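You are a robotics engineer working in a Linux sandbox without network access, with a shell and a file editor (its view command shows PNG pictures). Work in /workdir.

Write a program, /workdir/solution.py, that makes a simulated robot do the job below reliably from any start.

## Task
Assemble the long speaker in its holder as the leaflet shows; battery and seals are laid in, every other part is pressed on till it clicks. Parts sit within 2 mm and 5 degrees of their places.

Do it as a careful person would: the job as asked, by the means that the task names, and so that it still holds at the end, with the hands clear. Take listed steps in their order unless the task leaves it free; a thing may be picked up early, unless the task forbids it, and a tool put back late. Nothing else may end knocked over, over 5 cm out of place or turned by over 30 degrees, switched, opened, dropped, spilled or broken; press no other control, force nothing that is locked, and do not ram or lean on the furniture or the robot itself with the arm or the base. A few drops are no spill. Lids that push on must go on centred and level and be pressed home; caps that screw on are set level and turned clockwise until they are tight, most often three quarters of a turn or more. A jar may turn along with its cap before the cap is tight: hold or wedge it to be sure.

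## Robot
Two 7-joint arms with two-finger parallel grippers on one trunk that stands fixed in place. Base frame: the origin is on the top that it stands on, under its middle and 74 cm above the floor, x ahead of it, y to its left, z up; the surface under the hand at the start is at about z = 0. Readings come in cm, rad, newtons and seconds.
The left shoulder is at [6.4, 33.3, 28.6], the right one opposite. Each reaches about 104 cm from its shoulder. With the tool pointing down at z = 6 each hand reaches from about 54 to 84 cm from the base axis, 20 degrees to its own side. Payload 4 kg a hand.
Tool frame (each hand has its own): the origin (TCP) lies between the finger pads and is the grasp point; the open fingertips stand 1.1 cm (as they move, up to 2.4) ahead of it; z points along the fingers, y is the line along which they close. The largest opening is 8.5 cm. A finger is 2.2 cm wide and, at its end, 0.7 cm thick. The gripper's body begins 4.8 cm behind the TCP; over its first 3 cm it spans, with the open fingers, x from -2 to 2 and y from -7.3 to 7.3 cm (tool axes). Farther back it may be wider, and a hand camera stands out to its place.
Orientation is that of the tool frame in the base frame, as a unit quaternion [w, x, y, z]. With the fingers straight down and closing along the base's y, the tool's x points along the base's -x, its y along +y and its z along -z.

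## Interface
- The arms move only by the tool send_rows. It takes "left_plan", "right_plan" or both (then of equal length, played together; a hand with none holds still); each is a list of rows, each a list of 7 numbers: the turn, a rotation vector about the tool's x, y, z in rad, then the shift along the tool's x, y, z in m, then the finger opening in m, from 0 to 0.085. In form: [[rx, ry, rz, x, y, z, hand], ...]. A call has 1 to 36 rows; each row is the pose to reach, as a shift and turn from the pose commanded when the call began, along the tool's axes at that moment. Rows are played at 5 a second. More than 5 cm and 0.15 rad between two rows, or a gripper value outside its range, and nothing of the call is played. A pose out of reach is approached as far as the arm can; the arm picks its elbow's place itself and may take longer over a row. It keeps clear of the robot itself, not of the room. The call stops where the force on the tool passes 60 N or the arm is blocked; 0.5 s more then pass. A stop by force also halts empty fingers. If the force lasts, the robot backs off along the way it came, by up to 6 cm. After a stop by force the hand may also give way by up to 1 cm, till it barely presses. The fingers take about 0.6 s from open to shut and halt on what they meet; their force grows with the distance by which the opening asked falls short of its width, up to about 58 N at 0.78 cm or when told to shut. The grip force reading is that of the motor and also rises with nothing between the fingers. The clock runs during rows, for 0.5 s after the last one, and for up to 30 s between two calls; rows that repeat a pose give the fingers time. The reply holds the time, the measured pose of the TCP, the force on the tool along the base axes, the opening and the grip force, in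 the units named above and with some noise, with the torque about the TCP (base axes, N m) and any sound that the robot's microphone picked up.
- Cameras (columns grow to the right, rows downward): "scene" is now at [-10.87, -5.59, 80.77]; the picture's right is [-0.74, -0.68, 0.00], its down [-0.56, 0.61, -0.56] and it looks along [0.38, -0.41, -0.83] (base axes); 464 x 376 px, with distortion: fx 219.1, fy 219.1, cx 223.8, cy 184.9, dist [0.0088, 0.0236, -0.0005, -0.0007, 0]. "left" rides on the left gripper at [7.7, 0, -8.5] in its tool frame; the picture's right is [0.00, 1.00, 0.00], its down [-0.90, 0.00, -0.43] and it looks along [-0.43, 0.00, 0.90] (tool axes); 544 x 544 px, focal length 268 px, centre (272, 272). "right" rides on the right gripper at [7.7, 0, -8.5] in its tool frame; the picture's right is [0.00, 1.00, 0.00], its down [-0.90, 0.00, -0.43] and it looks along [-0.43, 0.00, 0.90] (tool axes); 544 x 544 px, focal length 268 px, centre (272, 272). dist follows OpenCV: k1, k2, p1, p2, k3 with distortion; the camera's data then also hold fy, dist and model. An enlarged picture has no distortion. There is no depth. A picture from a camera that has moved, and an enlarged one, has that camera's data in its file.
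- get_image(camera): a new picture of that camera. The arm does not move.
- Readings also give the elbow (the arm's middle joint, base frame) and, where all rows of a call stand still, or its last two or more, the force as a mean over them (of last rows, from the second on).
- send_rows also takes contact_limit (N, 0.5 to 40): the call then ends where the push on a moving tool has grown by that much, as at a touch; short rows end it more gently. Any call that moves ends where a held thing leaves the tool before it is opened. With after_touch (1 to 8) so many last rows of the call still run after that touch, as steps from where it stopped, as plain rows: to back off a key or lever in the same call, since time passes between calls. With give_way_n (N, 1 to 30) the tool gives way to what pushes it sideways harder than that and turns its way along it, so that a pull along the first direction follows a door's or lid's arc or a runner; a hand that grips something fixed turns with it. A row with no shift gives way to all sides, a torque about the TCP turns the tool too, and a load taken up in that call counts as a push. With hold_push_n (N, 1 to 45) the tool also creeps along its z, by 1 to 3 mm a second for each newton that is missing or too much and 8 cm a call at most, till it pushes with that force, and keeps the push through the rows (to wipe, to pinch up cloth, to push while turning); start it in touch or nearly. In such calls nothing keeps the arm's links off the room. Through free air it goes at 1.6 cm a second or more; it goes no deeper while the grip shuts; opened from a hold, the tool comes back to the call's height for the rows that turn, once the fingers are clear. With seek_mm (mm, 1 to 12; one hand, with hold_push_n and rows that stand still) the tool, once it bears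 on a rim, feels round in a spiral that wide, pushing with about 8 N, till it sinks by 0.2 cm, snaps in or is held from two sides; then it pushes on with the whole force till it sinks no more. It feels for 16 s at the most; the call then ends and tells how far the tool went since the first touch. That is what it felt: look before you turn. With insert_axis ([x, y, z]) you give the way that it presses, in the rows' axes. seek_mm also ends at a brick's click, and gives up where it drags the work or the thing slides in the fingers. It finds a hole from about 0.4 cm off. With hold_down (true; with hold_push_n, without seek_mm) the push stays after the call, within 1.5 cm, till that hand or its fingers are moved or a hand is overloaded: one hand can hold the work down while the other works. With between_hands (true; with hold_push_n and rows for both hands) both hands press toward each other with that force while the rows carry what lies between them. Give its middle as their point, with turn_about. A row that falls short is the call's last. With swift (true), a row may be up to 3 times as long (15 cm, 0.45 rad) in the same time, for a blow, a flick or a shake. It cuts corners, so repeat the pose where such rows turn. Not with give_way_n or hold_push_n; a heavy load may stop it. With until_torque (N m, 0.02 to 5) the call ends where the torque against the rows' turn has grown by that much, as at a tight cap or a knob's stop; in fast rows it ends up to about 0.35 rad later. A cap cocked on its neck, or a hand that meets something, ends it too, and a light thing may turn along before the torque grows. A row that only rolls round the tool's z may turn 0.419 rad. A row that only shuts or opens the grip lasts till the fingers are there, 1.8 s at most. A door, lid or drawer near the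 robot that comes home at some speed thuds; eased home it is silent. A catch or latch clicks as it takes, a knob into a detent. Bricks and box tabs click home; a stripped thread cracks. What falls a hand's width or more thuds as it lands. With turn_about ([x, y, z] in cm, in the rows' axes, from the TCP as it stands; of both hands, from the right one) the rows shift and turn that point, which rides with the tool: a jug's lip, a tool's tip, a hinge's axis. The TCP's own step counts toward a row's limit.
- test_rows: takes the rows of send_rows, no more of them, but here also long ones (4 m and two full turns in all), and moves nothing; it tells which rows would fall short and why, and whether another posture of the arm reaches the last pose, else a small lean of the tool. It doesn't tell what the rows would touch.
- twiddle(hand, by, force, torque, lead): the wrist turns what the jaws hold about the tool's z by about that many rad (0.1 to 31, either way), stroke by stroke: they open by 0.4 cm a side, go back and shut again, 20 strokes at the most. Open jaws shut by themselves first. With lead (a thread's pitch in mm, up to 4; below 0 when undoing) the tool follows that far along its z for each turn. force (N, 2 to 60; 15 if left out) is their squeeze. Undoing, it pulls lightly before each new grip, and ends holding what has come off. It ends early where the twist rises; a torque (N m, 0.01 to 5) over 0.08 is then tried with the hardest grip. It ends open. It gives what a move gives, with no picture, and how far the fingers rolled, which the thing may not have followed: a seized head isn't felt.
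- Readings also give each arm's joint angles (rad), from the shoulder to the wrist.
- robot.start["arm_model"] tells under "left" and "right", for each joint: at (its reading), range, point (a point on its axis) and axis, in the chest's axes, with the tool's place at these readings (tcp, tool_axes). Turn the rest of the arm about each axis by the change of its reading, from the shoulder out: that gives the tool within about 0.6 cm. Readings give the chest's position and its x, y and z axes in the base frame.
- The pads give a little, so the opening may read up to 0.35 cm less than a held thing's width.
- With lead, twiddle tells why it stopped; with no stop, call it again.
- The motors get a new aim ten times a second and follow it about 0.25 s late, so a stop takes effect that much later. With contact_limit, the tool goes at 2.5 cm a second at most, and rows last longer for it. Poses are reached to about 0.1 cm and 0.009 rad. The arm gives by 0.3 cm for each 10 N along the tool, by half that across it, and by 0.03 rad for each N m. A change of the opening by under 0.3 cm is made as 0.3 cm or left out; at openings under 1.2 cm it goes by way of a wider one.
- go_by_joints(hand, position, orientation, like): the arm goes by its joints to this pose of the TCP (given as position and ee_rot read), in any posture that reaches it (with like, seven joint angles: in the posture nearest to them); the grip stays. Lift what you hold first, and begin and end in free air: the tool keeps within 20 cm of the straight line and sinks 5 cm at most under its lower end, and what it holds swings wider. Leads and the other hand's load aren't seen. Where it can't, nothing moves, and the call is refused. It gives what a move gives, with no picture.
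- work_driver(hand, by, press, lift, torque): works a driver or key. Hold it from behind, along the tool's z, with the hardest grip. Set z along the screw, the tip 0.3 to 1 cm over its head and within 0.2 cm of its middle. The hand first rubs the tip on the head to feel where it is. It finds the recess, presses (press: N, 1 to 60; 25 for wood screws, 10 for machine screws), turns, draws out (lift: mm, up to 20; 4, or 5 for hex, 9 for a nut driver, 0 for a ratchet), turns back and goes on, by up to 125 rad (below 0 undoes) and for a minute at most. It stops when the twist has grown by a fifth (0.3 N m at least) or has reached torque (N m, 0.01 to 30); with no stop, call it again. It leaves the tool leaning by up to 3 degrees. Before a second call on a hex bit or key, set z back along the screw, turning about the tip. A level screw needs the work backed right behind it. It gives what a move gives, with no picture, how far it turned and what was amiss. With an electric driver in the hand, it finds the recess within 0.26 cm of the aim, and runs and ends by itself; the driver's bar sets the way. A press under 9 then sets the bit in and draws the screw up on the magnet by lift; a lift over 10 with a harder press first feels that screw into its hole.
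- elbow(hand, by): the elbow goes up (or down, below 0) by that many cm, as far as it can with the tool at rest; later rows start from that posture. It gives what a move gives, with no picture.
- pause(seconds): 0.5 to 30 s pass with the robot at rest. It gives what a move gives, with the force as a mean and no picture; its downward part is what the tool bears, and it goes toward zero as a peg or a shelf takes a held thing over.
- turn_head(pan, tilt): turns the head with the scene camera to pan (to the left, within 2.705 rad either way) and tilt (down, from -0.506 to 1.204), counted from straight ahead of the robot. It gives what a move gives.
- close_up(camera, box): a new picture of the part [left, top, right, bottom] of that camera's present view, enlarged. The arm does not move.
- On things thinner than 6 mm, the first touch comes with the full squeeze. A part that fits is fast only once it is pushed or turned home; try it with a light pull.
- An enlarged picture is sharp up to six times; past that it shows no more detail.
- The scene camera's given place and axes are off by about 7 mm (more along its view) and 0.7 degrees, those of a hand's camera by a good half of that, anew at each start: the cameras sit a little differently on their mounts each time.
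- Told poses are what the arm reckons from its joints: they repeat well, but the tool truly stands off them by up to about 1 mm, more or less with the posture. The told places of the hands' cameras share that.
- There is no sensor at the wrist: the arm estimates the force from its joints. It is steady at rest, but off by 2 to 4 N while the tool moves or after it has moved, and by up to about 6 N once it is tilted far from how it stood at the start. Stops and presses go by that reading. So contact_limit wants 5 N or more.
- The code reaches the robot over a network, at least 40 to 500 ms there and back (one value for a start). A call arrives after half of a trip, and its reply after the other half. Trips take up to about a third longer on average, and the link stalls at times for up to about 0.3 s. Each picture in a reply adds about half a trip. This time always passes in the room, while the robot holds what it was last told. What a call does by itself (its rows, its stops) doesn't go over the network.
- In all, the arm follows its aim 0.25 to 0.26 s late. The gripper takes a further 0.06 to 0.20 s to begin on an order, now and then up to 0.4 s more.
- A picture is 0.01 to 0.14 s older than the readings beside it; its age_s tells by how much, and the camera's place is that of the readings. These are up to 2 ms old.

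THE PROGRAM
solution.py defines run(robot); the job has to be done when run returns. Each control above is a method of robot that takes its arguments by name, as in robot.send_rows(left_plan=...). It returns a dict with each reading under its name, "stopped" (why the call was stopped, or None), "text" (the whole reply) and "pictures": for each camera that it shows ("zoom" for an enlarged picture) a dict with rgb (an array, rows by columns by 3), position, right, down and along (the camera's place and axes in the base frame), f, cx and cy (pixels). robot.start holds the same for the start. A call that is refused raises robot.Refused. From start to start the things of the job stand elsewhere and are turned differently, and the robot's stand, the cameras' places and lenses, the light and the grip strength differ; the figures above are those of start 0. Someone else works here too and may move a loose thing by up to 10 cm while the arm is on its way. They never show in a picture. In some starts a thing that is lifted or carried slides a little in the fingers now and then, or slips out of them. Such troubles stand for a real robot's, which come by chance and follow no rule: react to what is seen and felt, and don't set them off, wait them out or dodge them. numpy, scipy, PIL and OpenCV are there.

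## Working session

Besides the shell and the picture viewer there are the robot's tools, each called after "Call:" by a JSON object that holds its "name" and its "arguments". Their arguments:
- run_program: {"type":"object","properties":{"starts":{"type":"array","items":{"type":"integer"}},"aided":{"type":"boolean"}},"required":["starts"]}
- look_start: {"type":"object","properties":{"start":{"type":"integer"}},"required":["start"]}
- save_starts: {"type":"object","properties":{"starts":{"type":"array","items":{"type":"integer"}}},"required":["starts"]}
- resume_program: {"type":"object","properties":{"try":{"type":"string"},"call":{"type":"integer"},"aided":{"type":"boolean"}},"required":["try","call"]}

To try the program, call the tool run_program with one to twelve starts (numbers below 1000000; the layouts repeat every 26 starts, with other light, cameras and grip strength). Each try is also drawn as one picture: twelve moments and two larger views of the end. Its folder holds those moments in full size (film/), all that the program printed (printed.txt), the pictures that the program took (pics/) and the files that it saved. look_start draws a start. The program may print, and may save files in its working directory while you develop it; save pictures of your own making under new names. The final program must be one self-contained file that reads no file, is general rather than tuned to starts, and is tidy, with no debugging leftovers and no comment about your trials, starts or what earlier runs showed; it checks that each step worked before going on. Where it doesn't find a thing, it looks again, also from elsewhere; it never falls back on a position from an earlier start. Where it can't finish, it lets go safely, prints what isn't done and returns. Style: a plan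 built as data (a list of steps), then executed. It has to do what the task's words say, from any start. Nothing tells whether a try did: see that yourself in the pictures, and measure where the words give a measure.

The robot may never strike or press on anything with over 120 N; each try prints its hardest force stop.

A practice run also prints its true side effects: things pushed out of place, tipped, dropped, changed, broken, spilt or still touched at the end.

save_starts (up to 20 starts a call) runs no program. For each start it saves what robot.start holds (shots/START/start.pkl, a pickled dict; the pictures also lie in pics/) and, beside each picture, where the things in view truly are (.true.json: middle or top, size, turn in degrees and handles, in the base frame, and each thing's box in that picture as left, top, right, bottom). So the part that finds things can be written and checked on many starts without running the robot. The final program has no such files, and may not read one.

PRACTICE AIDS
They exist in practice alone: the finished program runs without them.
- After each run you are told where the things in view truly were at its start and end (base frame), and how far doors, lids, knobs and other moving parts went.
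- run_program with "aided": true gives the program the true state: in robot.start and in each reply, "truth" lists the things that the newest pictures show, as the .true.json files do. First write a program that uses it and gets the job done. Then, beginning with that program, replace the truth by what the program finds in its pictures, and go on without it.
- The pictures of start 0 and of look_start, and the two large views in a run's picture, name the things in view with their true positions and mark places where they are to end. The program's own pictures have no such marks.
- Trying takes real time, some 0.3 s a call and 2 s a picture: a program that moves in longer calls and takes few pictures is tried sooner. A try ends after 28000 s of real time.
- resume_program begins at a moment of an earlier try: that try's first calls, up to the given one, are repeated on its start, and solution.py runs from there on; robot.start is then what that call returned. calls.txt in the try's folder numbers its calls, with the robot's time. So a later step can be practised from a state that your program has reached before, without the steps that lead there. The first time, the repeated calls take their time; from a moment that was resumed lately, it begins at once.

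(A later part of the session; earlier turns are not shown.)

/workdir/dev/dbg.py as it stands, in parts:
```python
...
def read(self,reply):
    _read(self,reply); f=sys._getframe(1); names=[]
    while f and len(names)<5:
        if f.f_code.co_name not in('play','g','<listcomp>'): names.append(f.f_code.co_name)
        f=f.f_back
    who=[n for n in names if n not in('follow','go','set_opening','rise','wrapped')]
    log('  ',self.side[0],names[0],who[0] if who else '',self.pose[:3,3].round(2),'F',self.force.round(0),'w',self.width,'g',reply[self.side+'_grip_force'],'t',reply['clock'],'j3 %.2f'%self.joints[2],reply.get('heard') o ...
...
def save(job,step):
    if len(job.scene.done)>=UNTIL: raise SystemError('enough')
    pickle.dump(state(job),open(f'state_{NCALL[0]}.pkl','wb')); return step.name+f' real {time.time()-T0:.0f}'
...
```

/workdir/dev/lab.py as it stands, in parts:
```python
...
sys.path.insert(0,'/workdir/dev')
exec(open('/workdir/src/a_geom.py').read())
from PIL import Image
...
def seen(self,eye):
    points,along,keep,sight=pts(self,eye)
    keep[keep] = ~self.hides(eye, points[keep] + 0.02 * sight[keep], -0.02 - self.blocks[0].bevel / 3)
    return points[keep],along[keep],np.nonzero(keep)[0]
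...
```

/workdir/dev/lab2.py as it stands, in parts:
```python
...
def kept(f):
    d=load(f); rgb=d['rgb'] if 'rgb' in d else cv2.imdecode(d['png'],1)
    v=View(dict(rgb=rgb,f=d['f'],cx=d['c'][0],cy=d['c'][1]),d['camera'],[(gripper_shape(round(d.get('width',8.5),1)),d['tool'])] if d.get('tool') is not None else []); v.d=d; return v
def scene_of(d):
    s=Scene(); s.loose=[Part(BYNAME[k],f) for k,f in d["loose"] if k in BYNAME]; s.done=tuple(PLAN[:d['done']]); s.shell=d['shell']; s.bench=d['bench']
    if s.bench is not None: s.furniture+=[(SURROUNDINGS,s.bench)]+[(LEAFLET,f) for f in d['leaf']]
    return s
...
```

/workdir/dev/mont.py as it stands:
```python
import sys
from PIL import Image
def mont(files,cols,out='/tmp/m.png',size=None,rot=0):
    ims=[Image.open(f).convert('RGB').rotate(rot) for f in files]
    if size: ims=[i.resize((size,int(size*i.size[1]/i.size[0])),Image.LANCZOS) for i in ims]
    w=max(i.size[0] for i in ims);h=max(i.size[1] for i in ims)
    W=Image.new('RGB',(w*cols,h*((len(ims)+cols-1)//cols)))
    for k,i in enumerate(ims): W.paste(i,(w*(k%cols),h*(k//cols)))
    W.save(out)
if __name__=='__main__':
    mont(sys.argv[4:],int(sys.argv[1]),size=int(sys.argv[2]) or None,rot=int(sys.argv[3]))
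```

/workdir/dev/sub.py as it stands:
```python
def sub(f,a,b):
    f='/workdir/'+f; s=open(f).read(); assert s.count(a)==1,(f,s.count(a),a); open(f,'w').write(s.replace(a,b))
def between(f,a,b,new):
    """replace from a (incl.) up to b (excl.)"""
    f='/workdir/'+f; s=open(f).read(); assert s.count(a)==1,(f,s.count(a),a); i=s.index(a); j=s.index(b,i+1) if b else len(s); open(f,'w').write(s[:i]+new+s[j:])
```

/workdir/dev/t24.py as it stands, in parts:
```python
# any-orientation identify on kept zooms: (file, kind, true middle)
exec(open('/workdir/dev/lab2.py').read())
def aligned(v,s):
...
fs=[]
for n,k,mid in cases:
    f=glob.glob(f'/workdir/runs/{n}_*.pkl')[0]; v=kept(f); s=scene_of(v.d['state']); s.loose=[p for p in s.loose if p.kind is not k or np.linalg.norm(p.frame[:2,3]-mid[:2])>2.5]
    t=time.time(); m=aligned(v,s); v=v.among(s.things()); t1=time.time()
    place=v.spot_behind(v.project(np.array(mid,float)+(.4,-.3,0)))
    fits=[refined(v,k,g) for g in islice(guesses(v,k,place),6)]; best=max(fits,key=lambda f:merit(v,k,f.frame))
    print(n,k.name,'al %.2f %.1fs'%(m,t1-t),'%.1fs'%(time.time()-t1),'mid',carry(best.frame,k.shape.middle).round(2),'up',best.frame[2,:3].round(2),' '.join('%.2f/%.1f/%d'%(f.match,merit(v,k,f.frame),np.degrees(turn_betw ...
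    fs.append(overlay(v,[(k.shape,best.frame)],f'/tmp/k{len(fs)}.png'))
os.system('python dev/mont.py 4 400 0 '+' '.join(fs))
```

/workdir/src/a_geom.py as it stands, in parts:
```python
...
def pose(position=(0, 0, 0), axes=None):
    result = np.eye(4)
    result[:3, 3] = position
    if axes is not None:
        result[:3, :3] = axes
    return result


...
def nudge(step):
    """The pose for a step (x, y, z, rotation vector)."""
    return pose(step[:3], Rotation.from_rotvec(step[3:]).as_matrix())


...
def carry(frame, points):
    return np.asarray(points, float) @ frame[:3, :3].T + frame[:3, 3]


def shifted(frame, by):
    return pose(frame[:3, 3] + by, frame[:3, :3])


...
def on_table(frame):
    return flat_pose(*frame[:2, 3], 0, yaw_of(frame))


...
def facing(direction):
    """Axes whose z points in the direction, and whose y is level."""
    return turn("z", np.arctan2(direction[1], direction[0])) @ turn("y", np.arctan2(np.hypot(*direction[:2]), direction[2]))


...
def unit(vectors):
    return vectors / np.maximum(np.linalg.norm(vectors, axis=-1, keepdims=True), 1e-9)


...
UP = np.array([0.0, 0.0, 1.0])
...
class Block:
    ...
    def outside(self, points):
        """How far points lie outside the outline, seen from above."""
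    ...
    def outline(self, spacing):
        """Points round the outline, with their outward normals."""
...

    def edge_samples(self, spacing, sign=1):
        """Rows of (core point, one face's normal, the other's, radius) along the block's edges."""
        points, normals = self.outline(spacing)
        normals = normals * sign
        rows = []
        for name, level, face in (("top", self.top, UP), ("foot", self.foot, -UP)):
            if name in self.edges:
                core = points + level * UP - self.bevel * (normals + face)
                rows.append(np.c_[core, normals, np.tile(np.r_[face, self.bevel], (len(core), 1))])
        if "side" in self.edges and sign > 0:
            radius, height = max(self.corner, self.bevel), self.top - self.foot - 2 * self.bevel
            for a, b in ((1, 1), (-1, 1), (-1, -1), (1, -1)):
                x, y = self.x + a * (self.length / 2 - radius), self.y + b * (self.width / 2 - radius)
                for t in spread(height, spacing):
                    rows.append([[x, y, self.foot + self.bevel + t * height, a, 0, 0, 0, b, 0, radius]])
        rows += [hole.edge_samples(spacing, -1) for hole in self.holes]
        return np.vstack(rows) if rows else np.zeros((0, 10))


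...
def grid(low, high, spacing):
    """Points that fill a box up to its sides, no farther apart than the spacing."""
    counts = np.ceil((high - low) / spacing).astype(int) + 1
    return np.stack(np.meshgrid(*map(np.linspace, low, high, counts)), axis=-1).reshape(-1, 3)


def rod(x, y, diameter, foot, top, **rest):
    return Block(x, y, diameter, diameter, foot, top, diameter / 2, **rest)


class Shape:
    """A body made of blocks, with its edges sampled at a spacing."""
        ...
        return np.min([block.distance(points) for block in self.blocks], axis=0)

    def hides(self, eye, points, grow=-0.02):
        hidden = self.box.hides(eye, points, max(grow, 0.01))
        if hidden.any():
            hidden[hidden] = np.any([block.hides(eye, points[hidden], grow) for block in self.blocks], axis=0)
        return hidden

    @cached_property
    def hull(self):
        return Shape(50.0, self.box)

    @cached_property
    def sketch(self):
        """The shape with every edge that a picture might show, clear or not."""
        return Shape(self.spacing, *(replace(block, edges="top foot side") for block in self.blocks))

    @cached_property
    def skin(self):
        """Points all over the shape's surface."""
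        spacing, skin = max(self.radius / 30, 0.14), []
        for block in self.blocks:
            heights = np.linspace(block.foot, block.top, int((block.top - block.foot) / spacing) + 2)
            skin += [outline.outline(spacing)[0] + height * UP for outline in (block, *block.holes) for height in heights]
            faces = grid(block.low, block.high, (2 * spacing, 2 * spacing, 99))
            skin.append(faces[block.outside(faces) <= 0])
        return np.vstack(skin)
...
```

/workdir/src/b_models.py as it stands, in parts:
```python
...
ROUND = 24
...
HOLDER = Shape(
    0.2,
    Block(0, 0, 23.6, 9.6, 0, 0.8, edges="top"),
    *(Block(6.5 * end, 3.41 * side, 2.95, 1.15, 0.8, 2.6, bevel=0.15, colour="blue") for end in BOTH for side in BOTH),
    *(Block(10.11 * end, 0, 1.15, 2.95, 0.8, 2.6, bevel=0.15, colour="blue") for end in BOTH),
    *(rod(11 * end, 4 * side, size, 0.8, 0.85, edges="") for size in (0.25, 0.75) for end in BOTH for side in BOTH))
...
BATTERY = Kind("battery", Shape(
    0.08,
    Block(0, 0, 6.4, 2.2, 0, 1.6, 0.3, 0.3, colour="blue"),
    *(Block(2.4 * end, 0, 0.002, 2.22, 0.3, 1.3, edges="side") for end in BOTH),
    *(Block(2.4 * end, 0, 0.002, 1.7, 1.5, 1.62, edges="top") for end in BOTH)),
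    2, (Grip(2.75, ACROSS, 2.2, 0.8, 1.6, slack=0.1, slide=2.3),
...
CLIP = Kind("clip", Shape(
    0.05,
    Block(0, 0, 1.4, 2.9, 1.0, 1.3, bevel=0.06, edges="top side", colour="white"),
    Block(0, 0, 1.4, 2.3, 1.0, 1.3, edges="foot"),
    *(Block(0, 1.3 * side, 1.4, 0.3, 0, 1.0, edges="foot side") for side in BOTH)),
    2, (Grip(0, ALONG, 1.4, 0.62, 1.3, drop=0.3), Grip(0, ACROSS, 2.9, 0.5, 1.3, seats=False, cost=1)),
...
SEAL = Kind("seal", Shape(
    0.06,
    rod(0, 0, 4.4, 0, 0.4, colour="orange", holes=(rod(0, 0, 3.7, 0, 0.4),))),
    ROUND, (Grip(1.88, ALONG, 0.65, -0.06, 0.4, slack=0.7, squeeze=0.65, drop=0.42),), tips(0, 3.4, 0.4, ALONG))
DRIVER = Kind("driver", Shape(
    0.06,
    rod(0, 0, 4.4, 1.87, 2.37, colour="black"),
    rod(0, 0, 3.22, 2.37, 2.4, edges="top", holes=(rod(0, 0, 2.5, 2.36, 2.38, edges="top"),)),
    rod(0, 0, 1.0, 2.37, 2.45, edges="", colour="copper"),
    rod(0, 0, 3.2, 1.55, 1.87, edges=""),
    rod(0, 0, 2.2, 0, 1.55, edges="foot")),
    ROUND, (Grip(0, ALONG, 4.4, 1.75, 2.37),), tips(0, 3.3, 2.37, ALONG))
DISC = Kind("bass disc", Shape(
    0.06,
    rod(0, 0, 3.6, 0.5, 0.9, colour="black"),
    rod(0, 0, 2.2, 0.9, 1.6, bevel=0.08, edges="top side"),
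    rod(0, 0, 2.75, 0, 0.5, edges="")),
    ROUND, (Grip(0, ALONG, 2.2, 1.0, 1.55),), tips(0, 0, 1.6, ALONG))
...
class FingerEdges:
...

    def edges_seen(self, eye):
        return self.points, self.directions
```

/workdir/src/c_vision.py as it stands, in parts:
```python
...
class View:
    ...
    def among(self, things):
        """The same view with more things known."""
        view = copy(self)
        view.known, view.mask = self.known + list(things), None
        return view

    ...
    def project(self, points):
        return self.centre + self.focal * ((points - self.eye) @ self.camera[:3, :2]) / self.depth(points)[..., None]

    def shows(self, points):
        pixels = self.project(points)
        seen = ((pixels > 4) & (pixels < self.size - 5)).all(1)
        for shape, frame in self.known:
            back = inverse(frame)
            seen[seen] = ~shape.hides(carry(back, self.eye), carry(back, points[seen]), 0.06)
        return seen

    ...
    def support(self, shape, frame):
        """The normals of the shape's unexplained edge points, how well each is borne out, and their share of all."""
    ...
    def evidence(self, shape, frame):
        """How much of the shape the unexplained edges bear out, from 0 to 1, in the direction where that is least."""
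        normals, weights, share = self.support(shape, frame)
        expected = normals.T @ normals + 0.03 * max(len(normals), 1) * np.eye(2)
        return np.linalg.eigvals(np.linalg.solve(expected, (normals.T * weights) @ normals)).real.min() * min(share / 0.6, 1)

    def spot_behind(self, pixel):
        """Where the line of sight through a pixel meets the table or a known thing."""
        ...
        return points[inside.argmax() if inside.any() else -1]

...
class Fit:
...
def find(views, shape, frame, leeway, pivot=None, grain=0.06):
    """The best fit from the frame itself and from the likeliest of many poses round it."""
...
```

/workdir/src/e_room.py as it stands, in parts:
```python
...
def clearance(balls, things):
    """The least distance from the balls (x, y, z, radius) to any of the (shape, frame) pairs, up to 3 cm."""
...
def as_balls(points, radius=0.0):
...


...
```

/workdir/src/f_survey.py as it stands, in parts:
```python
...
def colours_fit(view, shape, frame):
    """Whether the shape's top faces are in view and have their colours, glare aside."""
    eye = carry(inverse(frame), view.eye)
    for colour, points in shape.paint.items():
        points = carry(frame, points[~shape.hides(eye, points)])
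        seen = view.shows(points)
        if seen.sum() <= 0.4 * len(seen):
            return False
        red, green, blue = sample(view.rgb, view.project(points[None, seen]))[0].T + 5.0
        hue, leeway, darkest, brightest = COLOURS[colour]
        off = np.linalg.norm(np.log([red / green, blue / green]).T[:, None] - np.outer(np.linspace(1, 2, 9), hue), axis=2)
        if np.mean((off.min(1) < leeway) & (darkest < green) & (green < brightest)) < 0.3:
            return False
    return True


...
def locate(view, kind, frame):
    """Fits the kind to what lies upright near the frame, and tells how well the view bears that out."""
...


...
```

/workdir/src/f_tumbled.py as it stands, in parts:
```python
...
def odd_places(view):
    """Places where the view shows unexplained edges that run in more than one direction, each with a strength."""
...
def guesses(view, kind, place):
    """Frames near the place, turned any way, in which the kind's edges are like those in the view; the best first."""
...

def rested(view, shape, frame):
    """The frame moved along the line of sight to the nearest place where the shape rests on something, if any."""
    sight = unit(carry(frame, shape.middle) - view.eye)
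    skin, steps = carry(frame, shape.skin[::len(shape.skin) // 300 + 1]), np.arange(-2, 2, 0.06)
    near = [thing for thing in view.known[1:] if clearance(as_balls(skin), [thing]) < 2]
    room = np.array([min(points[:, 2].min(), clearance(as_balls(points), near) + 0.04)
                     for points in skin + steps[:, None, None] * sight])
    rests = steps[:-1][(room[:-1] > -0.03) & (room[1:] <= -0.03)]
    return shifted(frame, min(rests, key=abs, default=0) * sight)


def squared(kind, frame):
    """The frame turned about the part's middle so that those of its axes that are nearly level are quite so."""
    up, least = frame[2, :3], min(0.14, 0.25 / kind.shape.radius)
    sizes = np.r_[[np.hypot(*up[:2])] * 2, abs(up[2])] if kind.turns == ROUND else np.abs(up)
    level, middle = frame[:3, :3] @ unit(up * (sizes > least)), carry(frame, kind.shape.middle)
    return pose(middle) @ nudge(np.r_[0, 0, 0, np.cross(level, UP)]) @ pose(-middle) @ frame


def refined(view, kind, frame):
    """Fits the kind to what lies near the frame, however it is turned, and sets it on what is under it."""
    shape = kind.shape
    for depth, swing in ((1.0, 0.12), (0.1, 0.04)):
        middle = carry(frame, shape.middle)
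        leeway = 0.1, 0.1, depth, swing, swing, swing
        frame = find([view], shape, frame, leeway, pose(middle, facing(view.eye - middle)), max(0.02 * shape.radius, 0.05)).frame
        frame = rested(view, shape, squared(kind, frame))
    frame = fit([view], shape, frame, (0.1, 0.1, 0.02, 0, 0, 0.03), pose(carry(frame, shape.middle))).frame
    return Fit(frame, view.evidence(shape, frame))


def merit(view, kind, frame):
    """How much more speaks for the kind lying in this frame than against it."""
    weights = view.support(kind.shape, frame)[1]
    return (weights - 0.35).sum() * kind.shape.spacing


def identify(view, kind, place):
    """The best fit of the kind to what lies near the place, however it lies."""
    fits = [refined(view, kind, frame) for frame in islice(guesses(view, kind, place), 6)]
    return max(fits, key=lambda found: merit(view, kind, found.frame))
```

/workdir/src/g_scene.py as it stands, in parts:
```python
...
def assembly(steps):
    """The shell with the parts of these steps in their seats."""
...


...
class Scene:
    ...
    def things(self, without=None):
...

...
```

View /tmp/m.png

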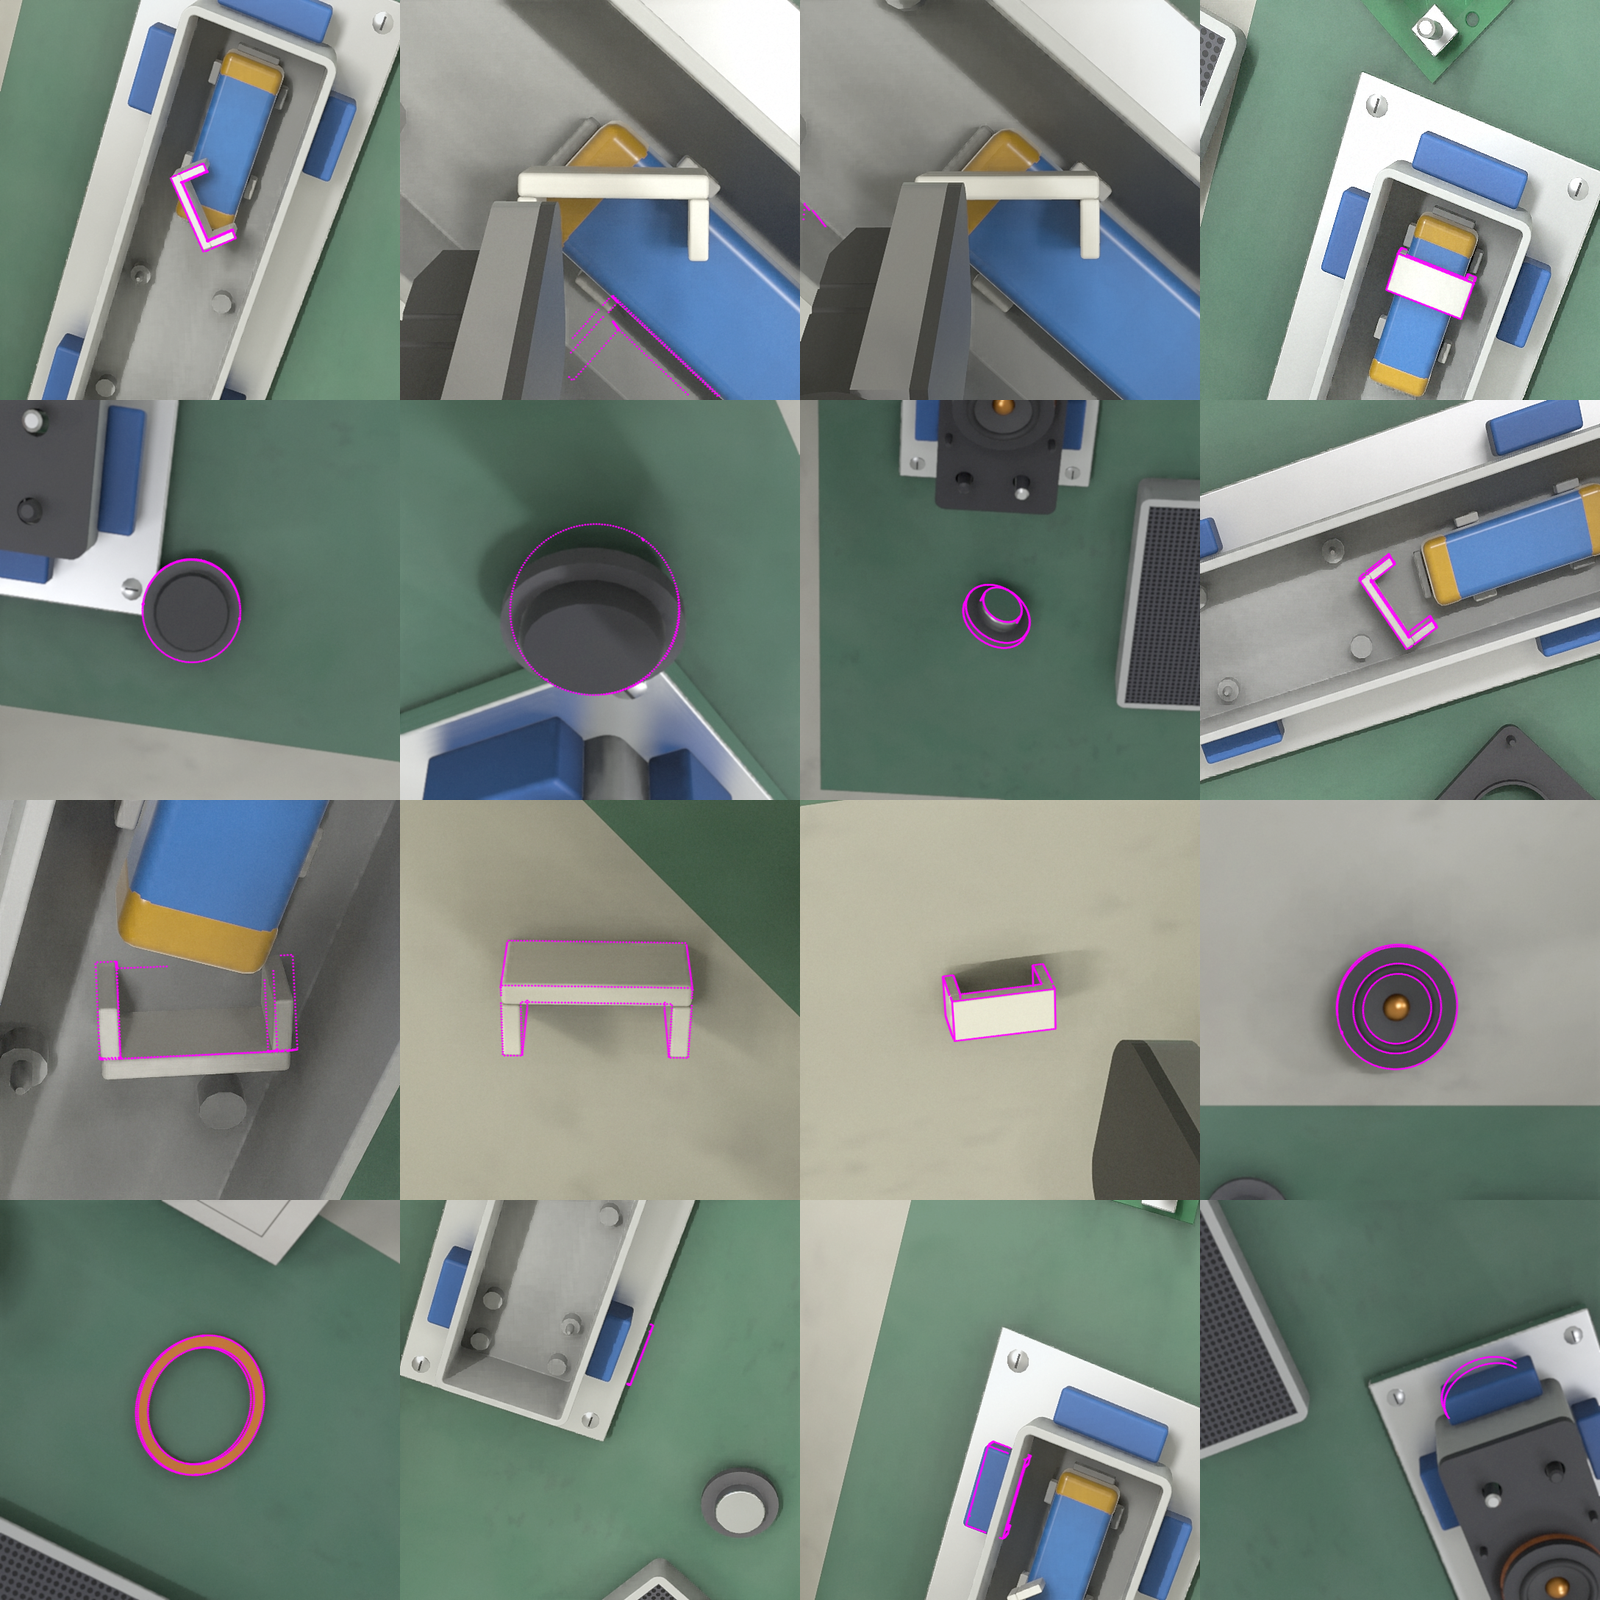

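```bash
cd /workdir && cat > /tmp/e.py <<'E'
import sys; sys.path.insert(0,'/workdir/dev')
from sub import *
between('src/a_geom.py','    @cached_property\n    def skin(self):','    def edges_seen(self, eye):','''    @cached_property
    def skin(self):
        return np.vstack([block.skin(max(self.radius / 30, 0.14)) for block in self.blocks])

    @cached_property
    def paint(self):
        """For each colour, points on the faces that have it."""
        return {colour: np.vstack([block.skin(self.radius / 12) for block in self.blocks if block.colour == colour])
                for colour in {block.colour for block in self.blocks} - {""}}

''')
sub('src/a_geom.py','''    def edge_samples(self, spacing, sign=1):''','''    def skin(self, spacing):
        """Points all over the block's surface."""
        heights = np.linspace(self.foot, self.top, int((self.top - self.foot) / spacing) + 2)
        faces = grid(self.low, self.high, (spacing, spacing, 99))
        return np.vstack([faces[self.outside(faces) <= 0], *(self.outline(spacing)[0] + height * UP for height in heights)])

    def edge_samples(self, spacing, sign=1):''')
sub('src/f_survey.py','''    """Whether the shape's top faces are in view and have their colours, glare aside."""''','''    """Whether the shape's faces are in view and have their colours, glare aside."""''')
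sub('src/f_survey.py','''        seen = view.shows(points)
        if seen.sum() <= 0.4''','''        seen = view.shows(points)
        if len(points) < 5:
            continue
        if seen.sum() <= 0.4''')
sub('src/b_models.py','''    rod(0, 0, 2.75, 0, 0.5, edges="")),''','''    rod(0, 0, 2.75, 0, 0.5, edges="top foot side")),''')
sub('src/b_models.py','''rod(0, 0, 2.75, 0, 0.5, edges="top foot side")''','''rod(0, 0, 2.75, 0, 0.5)''')
sub('src/b_models.py','''    rod(0, 0, 3.2, 1.55, 1.87, edges=""),
    rod(0, 0, 2.2, 0, 1.55, edges="foot")),''','''    rod(0, 0, 3.2, 1.6, 1.87, edges="foot"),
    rod(0, 0, 2.7, 1.3, 1.6, edges=""),
    rod(0, 0, 2.2, 0, 1.3, edges="foot side")),''')
between('src/f_tumbled.py','def squared(kind, frame):','','''def squared(kind, frame):
    """The frame turned about the part's middle so that those of its axes that are nearly level are quite so."""
    up = frame[2, :3]
    sizes = np.r_[[np.hypot(*up[:2])] * 2, abs(up[2])] if kind.turns == ROUND else np.abs(up)
    level, middle = frame[:3, :3] @ unit(up * (sizes > 0.33)), carry(frame, kind.shape.middle)
    return pose(middle) @ nudge(np.r_[0, 0, 0, facing(level)[:, 1] * -np.arccos(min(level[2], 1))]) @ pose(-middle) @ frame


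def refined(view, shape, frame):
    """Fits the shape to what lies near the frame, however it is turned, and sets it on what is under it."""
    for depth, swing in ((1.0, 0.12), (0.05, 0.05)):
        middle = carry(frame, shape.middle)
        leeway, pivot = (0.12, 0.12, depth, swing, swing, swing), pose(middle, facing(view.eye - middle))
        frame = rested(view, shape, find([view], shape, frame, leeway, pivot, max(0.02 * shape.radius, 0.05)).frame)
    return frame


def merit(view, shape, frame):
    """How much more speaks for the shape lying in this frame than against it."""
    return (view.support(shape, frame)[1] - 0.35).sum() * shape.spacing


def identify(view, kind, place, expected=()):
    """The best fit of the kind to what lies near the place, however it lies; a square lie is the likelier one."""
    shape, scored = kind.shape, []
    frames = [refined(view, shape, frame) for frame in (*expected, *islice(guesses(view, kind, place), 6))]
    for frame in sorted(frames, key=lambda frame: -merit(view, shape, frame))[:3]:
        square = squared(kind, frame)
        for leeway in ((0.15, 0.15, 0.1, 0, 0, 0.06), (0.05, 0.05, 0.01, 0, 0, 0.02)):
            square = rested(view, shape, square)
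            square = find([view], shape, square, leeway, pose(carry(square, shape.middle))).frame
        scored += [(merit(view, shape, frame), frame), (1.2 * merit(view, shape, square), square)]
    frame = max(scored, key=lambda pair: pair[0])[1]
    return Fit(frame, view.evidence(shape, frame) * colours_fit(view, shape, frame))
''')
between('dev/t24.py','    place=v.spot_behind','    fs.append','''    place=np.array(mid,float)+(.3,-.3,0) if v.eye[2]<25 else v.spot_behind(v.project(np.array(mid,float)+(.4,-.3,0)))
    best=identify(v,k,place)
    print(n,k.name,'al %.2f %.1fs'%(m,t1-t),'%.1fs'%(time.time()-t1),'mid',carry(best.frame,k.shape.middle).round(2),'up',best.frame[2,:3].round(2),'%.2f/%.1f'%(best.match,merit(v,k.shape,best.frame)))
''')
E
python /tmp/e.py; python dev/t24.py; cat dev/t11.py
```

```text
044_start38/034 clip al 0.60 0.6s 6.2s mid [ 28.84 -37.44   3.47] up [-1.  0.  0.] 0.56/6.6
044_start38/051 clip al 0.50 0.4s 5.1s mid [ 28.9  -37.08   3.46] up [ 1.  0. -0.] 0.35/2.9
044_start38/062 clip al 0.50 0.4s 5.3s mid [ 30.54 -35.13   3.7 ] up [ 0.98 -0.1  -0.14] 0.00/3.7
044_start37/036 clip al 0.52 0.5s 6.1s mid [ 29.12 -34.11   3.53] up [-0.21  0.01 -0.98] 0.61/7.6
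044_start36/102 bass disc al 0.55 1.4s 5.6s mid [ 24.49 -53.09   0.84] up [-0. -0. -1.] 0.71/10.4
044_start36/104 bass disc al 0.52 1.6s 6.4s mid [ 24.63 -53.2    0.86] up [-0.  0. -1.] 0.49/5.3
044_start36/118 bass disc al 0.57 1.5s 5.0s mid [ 29.64 -62.52  -0.15] up [ 0.96 -0.29  0.  ] 0.45/6.5
043_start32/004 clip al 0.57 0.5s 7.6s mid [19.71 -9.63  1.88] up [-1.  0. -0.] 0.63/8.5
043_start32/010 clip al 0.53 0.4s 7.8s mid [19.57 -9.36  2.11] up [ 0.59  0.   -0.81] 0.60/6.6
042_start29/008 clip al 0.00 0.0s 5.5s mid [ 18.21 -25.87   0.68] up [ 1. -0.  0.] 0.52/6.0
042_start29/011 clip al 0.00 0.0s 5.3s mid [ 13.43 -24.24   0.67] up [-0. -0.  1.] 0.69/8.6
044_start36/093 driver al 0.00 0.2s 5.2s mid [ 15.86 -54.89   1.23] up [ 0. -0.  1.] 0.72/16.7
044_start36/071 seal al 0.00 0.2s 5.2s mid [ 48.13 -59.8    0.22] up [0. 0. 1.] 0.74/17.4
044_start38/035 clip al 0.71 0.5s 4.2s mid [ 33.48 -48.31  -1.3 ] up [ 0.08 -0.45  0.89] 0.00/2.7
044_start38/039 clip al 0.56 0.4s 5.5s mid [ 28.32 -30.17   0.14] up [-0.  0.  1.] 0.00/2.2
044_start36/108 bass disc al 0.49 1.7s 9.9s mid [ 29.33 -49.76   0.64] up [ 0.93 -0.15 -0.33] 0.00/1.2
exec(open('/workdir/dev/lab2.py').read())
NAMES={'long grille':GRILLE,'black baffle':BAFFLE,'circuit board':BOARD,'battery pack':BATTERY,'orange seal':SEAL,'bar driver':DRIVER,'silver bass disc':DISC,'red wireless module':MODULE,'orange power button':BUTTON,'ribbed volume knob':KNOB,'white battery clip':CLIP}
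for r in sorted(glob.glob('runs/033_start*/truth.pkl'))[int(sys.argv[1])::2]:
    d=load(r); base=d['base']
    if '24' in r or '_start7' in r: d['leaf']=leaflet_frame(flat_pose(*((52.9,-50) if '24' in r else (62.6,-53.4)),0,-np.pi/2)@pose((0,-9.65,0)))
    for vf in sorted(glob.glob(r.replace('truth','v?'))):
        things=[(TRUNK,np.eye(4)),(SURROUNDINGS,base),(LEAFLET,d['leaf']),(SHELL,base),(HOLDER,base)]
        spots=carry(base,[(x,y,.5) for x in range(-28,49,3) for y in range(-28,29,3)])
        spots=spots[[clearance(np.array([[*p,0]]),things)>1 for p in spots]]
        v=kept(vf).among(things); t=time.time(); sp=spots[v.shows(spots)]; out=[]
        for name,kind in NAMES.items():
            T=[x for x in d['truth'] if x['name']==name and x['centre'][1]<60]; o=[]
            F=sightings(v,kind.shape,kind.turns,sp); got=set()
            for f in F:
                if f.match<.2 and min(np.linalg.norm(f.frame[:2,3]-x['centre'][:2]) for x in T)>.6: continue
                e=[np.linalg.norm(f.frame[:2,3]-x['centre'][:2]) for x in T]; x=T[np.argmin(e)]
                ye=(np.degrees(yaw_of(f.frame))-x['yaw']+180/kind.turns)%(360/kind.turns)-180/kind.turns
                good=min(e)<.6 and abs(ye)<8
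                if good: v=v.among([(kind.shape,f.frame)]); got.add(np.argmin(e))
                o.append(('%d' if good else 'X%d' if min(e)>2 else 'x%d')%(f.match*100))
            o+=['MISS' for i,x in enumerate(T) if i not in got and v.shows(np.array([x['centre']])).all()]
            out.append(kind.name[:4]+' '+','.join(o))
        print(vf[14:-4],round(time.time()-t),' | '.join(out),flush=True)
```

```bash
cd /workdir && cat > /tmp/e.py <<'E'
import sys; sys.path.insert(0,'/workdir/dev')
from sub import *
between('src/f_tumbled.py','def rested(view','def squared','''def rested(view, shape, frame):
    """The frame moved along the line of sight to the nearest place where the shape rests on something."""
    middle, skin = carry(frame, shape.middle), carry(frame, shape.skin)
    sight = unit(middle - view.eye)
    steps = np.arange(-7, 0.01, 0.07) / -sight[2] - skin[:, 2].min() / sight[2]
    slim = (skin + (middle - skin) * (1, 1, 0) * 0.12 / shape.radius)[::len(skin) // 300 + 1]
    near = [thing for thing in view.known[1:] if clearance(as_balls(middle + np.outer(steps, sight), shape.radius), [thing]) < 0]
    free = np.array([clearance(as_balls(slim + step * sight), near) > -0.05 for step in steps])
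    return shifted(frame, min(steps[free & ~np.r_[free[1:], False]], key=abs, default=0) * sight)


''')
sub('src/f_tumbled.py','''    for depth, swing in ((1.0, 0.12), (0.05, 0.05)):
        middle''','''    frame = rested(view, shape, frame)
    for depth, swing in ((0.7, 0.12), (0.05, 0.05)):
        middle''')
sub('dev/t24.py','''    best=identify(v,k,place)''','''    best=identify(v,k,place)
    if len(sys.argv)>1:
        for g in islice(guesses(v,k,place),10):
            r=refined(v,k.shape,g); nn,w,_=v.support(k.shape,r); print('   ',g[2,:3].round(2),r[2,:3].round(2),carry(r,k.shape.middle).round(2),'%.1f %.2f n %.1f'%(merit(v,k.shape,r),v.evidence(k.shape,r),len(w)*k.shape.spacing),np.histogram(w,5,(0,1))[0])''')
sub('dev/t24.py','for n,k,mid in cases:\n','for n,k,mid in cases:\n    if len(sys.argv)>1 and not any(a in n for a in sys.argv[1:]): continue\n')
E
python /tmp/e.py; python dev/t24.py 118 37/036 32/010 38/062
```

```text
    [ 0.99  0.   -0.12] [ 0.99 -0.05 -0.14] [ 30.55 -35.17   3.66] 3.9 0.07 n 10.2 [12  9  9 91 82]
    [ 0.99 -0.07 -0.1 ] [ 1.    0.   -0.01] [ 28.93 -37.15   3.51] 3.2 0.34 n 7.2 [ 21   1   1   0 120]
    [-0.7   0.35  0.62] [-0.7   0.35  0.62] [ 32.94 -39.39   5.53] -0.1 0.00 n 0.4 [6 0 1 1 0]
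    [0.99 0.   0.12] [0.98 0.08 0.16] [ 29.56 -34.81   3.63] 0.5 0.13 n 13.6 [113  24  34  55  45]
    [ 0.2  -0.11  0.97] [ 0.18 -0.05  0.98] [ 30.48 -37.61   5.45] 0.6 0.05 n 2.1 [ 4  6  9  5 19]
    [ 0.51  0.32 -0.8 ] [ 0.61  0.25 -0.76] [ 31.33 -39.75   5.4 ] 0.1 0.05 n 1.8 [ 6  7 20  0  2]
    [-0.37  0.16 -0.92] [-0.37  0.16 -0.92] [ 35.05 -36.81   1.08] 0.0 0.00 n 0.0 [0 0 0 0 0]
    [ 0.99 -0.11  0.06] [ 0.99 -0.12  0.1 ] [ 30.45 -32.98   5.28] 0.4 0.06 n 4.0 [37  3  4  4 31]
    [-0.1   0.1   0.99] [-0.18  0.09  0.98] [ 32.5  -39.3    5.38] -0.1 0.01 n 0.7 [8 3 0 1 1]
    [-0.52  0.16 -0.84] [-0.38  0.4  -0.83] [ 26.33 -34.45   6.01] 0.2 0.06 n 6.3 [54 15  5 27 25]
044_start38/062 clip al 0.50 0.4s 12.4s mid [ 30.55 -35.17   3.66] up [ 0.99 -0.05 -0.14] 0.00/3.9
    [-0.01  0.19  0.98] [-0.12  0.02  0.99] [ 29.12 -34.28   2.51] 7.1 0.82 n 13.2 [  0   1  24  26 213]
    [0.37 0.17 0.92] [0.19 0.01 0.98] [ 29.1  -34.29   2.61] 4.5 0.65 n 11.9 [  0  31  61  36 110]
    [-0.37  0.17 -0.92] [-0.34 -0.   -0.94] [ 29.12 -34.03   3.65] 4.9 0.50 n 17.3 [ 74   7  33 107 125]
    [ 0.01  0.19 -0.98] [ 0.16 -0.   -0.99] [ 29.42 -34.15   3.56] 6.4 0.51 n 20.2 [ 64  22  37  86 194]
    [-0.26  0.24  0.94] [0.03 0.   1.  ] [ 29.1  -34.24   2.42] 5.0 0.70 n 12.2 [  3  34  23  50 133]
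    [-0.59  0.25  0.76] [-0.42  0.03  0.91] [ 29.18 -34.3    3.45] 4.2 0.60 n 14.2 [ 44  21  40  51 129]
    [-0.19  0.71  0.68] [-0.2   0.77  0.6 ] [ 29.2  -33.94   4.38] 4.0 0.59 n 13.5 [ 69   7  22  12 159]
    [0.86 0.19 0.47] [0.92 0.21 0.32] [ 29.84 -36.23   3.88] 3.7 0.55 n 12.2 [ 46  21  19  28 129]
    [ 0.59  0.25 -0.76] [ 0.44  0.06 -0.9 ] [ 29.17 -33.99   3.7 ] 4.0 0.48 n 16.4 [ 70  30  56  49 123]
    [ 0.98  0.19 -0.02] [ 0.98  0.21 -0.01] [ 29.57 -36.25   3.79] 2.5 0.48 n 13.0 [80 23 14 60 83]
044_start37/036 clip al 0.52 0.5s 16.4s mid [ 29.13 -34.23   2.4 ] up [-0. -0.  1.] 0.71/6.0
    [-0.34  0.44 -0.83] [-0.38  0.38 -0.84] [ 29.62 -60.53   1.27] 2.5 0.33 n 31.2 [181  58  88  94  99]
    [ 0.92 -0.3  -0.23] [ 0.95 -0.31  0.02] [ 29.52 -60.24   1.8 ] 8.3 0.57 n 29.9 [ 55  43  70 142 188]
    [ 0.79  0.3  -0.53] [ 0.59  0.23 -0.77] [ 29.6  -60.56   1.31] 3.3 0.37 n 30.8 [151  67  93  99 104]
    [ 0.3  -0.75 -0.6 ] [ 0.38 -0.82 -0.43] [ 29.6  -60.02   1.67] 1.3 0.34 n 31.3 [182  76 103 118  43]
    [-0.26 -0.3  -0.92] [-0.37 -0.19 -0.91] [ 29.57 -60.53   1.19] 1.7 0.34 n 31.3 [196  54  89 108  74]
    [0.7  0.56 0.45] [ 0.77  0.64 -0.01] [ 29.57 -60.05   1.8 ] 11.4 0.68 n 27.5 [  9  13  27 157 253]
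    [-0.48  0.44  0.76] [-0.58  0.5   0.64] [ 29.7  -59.95   1.58] 2.3 0.41 n 25.0 [143  40  51  95  87]
    [ 0.53  0.71 -0.46] [ 0.52  0.68 -0.51] [ 29.78 -59.96   1.6 ] 1.1 0.34 n 31.4 [176  89 100 107  51]
    [ 0.87 -0.3   0.39] [ 0.88 -0.46  0.15] [ 29.65 -59.76   1.82] 5.5 0.52 n 25.6 [ 76  57  64 105 125]
    [0.95 0.3  0.07] [ 0.96  0.29 -0.01] [ 29.57 -60.05   1.8 ] 11.3 0.68 n 27.4 [  9  14  28 157 249]
044_start36/118 bass disc al 0.57 1.6s 11.4s mid [ 29.57 -60.04   1.8 ] up [ 0.77  0.64 -0.  ] 0.68/11.2
    [ 0.82 -0.12  0.55] [ 0.81 -0.12  0.58] [19.74 -9.61  2.31] 4.4 0.58 n 13.2 [ 19  22  44  63 116]
    [ 0.71  0.11 -0.7 ] [ 0.59  0.   -0.81] [19.56 -9.34  2.13] 6.5 0.62 n 19.5 [ 35  29  56  70 199]
    [0.7  0.23 0.68] [0.58 0.13 0.81] [19.92 -9.22  2.16] 4.6 0.55 n 14.2 [ 20  20  60  49 134]
    [-0.32  0.12 -0.94] [-0.3  -0.01 -0.95] [19.63 -9.59  2.03] 4.9 0.50 n 18.8 [ 56  47  58  56 158]
    [-0.67  0.34 -0.66] [-0.62  0.17 -0.76] [18.93 -6.74  3.9 ] 4.0 0.39 n 22.7 [ 74  97  91  58 134]
    [-0.56  0.16  0.81] [-0.57  0.19  0.8 ] [19.63 -9.21  2.31] 3.6 0.60 n 11.6 [ 25  26  24  40 116]
    [-0.91  0.24  0.33] [-0.93 -0.01  0.38] [19.65 -9.62  2.09] 6.1 0.52 n 20.6 [ 60  39  45  60 208]
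    [ 0.82 -0.49 -0.28] [ 0.82 -0.55 -0.16] [18.06 -5.98  4.13] 1.5 0.24 n 10.2 [61 20 25 34 65]
    [-0.95  0.26 -0.19] [-1.   -0.   -0.01] [19.66 -9.6   1.9 ] 5.6 0.51 n 17.6 [ 36  23  66  60 167]
    [ 0.44 -0.12  0.89] [0.52 0.01 0.85] [ 19.83 -10.15   2.12] 2.5 0.44 n 16.4 [76 55 64 49 84]
043_start32/010 clip al 0.53 0.4s 19.8s mid [19.56 -9.35  2.13] up [ 0.59  0.   -0.81] 0.60/6.6
```

```bash
cd /workdir && cat > /tmp/e.py <<'E'
import sys; sys.path.insert(0,'/workdir/dev')
from sub import *
between('src/f_tumbled.py','def merit(view','','''def merit(view, shape, frame):
    """How much more speaks for the shape lying in this frame than against it."""
    return (view.support(shape, frame)[1] - 0.35).sum() * shape.spacing * min(view.evidence(shape, frame) / 0.4, 1)


def realigned(view, shape, frame, leeway=(0.2, 0.2, 0.1, 0, 0, 0.06)):
    """Fits the shape to what lies near the frame, leaning as it does there."""
    frame = rested(view, shape, frame)
    return find([view], shape, frame, leeway, pose(carry(frame, shape.middle))).frame


def identify(view, kind, place, earlier=None):
    """The best fit of the kind to what lies near the place, however it lies; a square lie is the likelier one.

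    An earlier look, as a view and the frame found in it, has its say too.
    """
    shape = kind.shape
    frames = sorted((refined(view, shape, frame) for frame in islice(guesses(view, kind, place), 7)),
                    key=lambda frame: -merit(view, shape, frame))[:3]
    frames += [realigned(view, shape, earlier[1])] if earlier else []
    squares = [realigned(view, shape, realigned(view, shape, squared(kind, frame)), (0.05, 0.05, 0.01, 0, 0, 0.02))
               for frame in frames]
    merits = np.array([merit(view, shape, frame) for frame in frames + squares])
    if earlier:
        merits += [merit(earlier[0], shape, realigned(earlier[0], shape, frame)) for frame in frames + squares]
    frame = (frames + squares)[np.argmax(merits * np.repeat([1, 1.2], len(frames)))]
    return Fit(frame, view.evidence(shape, frame) * colours_fit(view, shape, frame))
''')
E
python /tmp/e.py; cat > dev/t25.py <<'E'
# odd places on kept overviews
exec(open('/workdir/dev/lab2.py').read())
def aligned(v,s):
    sh=Shape(.15,*assembly(s.done).blocks,*HOLDER.blocks)
    f=find([v],sh,s.shell,(.25,.25,.02,0,0,.003),grain=.08)
    if f.match>.4: s.shell=on_table(f.frame)
    return f.match
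cases=[('044_start38/033',CLIP,(28.9,-37.4,3.5)),('044_start37/035',CLIP,(29,-34,2.8)),('044_start36/101',DISC,(24.5,-53.1,.8)),('044_start36/106',DISC,(29.7,-60,1.8)),('043_start32/003',CLIP,(19.8,-9.6,1.9)),
('042_start29/001',CLIP,(18.2,-25.9,.7)),('044_start36/092',DRIVER,(15.9,-54.9,1.2)),('044_start36/070',SEAL,(48.1,-59.8,.2)),('044_start35/030',BATTERY,(19.6,-48.8,1.2))]
fs=[]
for n,k,mid in cases:
    f=glob.glob(f'/workdir/runs/{n}_*.pkl')[0]; v=kept(f); s=scene_of(v.d['state']); s.loose=[p for p in s.loose if p.kind is not k or np.linalg.norm(p.frame[:2,3]-mid[:2])>12]
    t=time.time(); m=aligned(v,s)
    for p in s.loose:
        w=v.among(s.things(p))
        if w.shows(carry(p.frame,p.kind.shape.corners)).mean()>.4:
            r=locate(w,p.kind,p.frame)
            if r.match>.3: p.frame=r.frame
    v=v.among(s.things()); t1=time.time()
    P=odd_places(v); P.sort(key=lambda p:-p[1])
    P=[p for p in P if clearance(as_balls([p[0]]),[*s.furniture,v.known[0]])>1]
    print(n,k.name,'al %.2f %.1fs %.1fs'%(m,t1-t,time.time()-t1),len(P),' '.join('%s%d@%.0f'%('*' if np.linalg.norm(p[:2]-mid[:2])<k.shape.radius+.6 else '',q*1000,np.linalg.norm(p[:2]-mid[:2])) for p,q in P[:16]))
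    im=(255*(v.rgb/255.)**.7).astype(np.uint8)
    for p,q in P: cv2.circle(im,tuple(v.project(p).astype(int).tolist()),int(4+q*400),(255,0,255),2)
    Image.fromarray(im).save(f'/tmp/k{len(fs)}.png'); fs.append(f'/tmp/k{len(fs)}.png')
os.system('python dev/mont.py 3 540 0 '+' '.join(fs))
E
python dev/t25.py
```

```text
044_start38/033 clip al 0.74 4.3s 1.2s 139 *281@1 146@16 126@32 125@8 121@35 114@8 106@36 103@12 96@25 84@6 84@47 83@32 78@27 75@6 71@5 67@16
044_start37/035 clip al 0.74 4.9s 1.6s 202 330@12 *247@1 152@40 149@5 *142@1 139@4 128@4 124@33 123@30 113@4 112@34 111@10 108@9 97@15 93@22 89@50
044_start36/101 bass disc al 0.57 2.5s 1.7s 214 270@33 207@78 188@33 164@15 162@15 161@16 155@17 154@65 133@65 127@4 124@7 124@43 *121@3 120@76 104@60 104@52
044_start36/106 bass disc al 0.57 2.9s 1.2s 121 203@38 *181@1 156@51 151@25 *150@2 130@30 128@55 126@19 124@42 117@40 109@11 107@44 85@11 81@21 80@10 34@25
043_start32/003 clip al 0.73 5.3s 1.8s 179 334@17 304@20 *279@1 274@20 *259@1 130@8 124@34 113@38 96@9 91@27 88@7 82@6 82@6 81@7 68@30 62@12
042_start29/001 clip al 0.67 4.9s 1.8s 200 *277@1 *257@2 144@17 138@36 137@38 132@17 130@13 120@20 115@39 113@10 107@12 104@51 92@62 87@25 73@28 69@28
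044_start36/092 driver al 0.58 3.3s 1.4s 145 *252@1 171@39 162@24 130@23 124@55 114@22 109@58 102@44 99@41 81@12 70@44 69@15 68@12 45@24 43@19 41@34
044_start36/070 seal al 0.52 4.3s 1.7s 189 158@57 153@7 136@93 134@18 129@66 128@20 107@33 *107@1 *97@1 92@23 89@12 84@10 83@29 78@35 75@95 74@32
044_start35/030 battery al 0.66 5.8s 1.9s 197 *284@2 263@28 *222@3 210@40 205@30 159@45 154@38 *154@2 129@45 121@17 118@41 114@34 113@38 106@25 103@56 102@12
```

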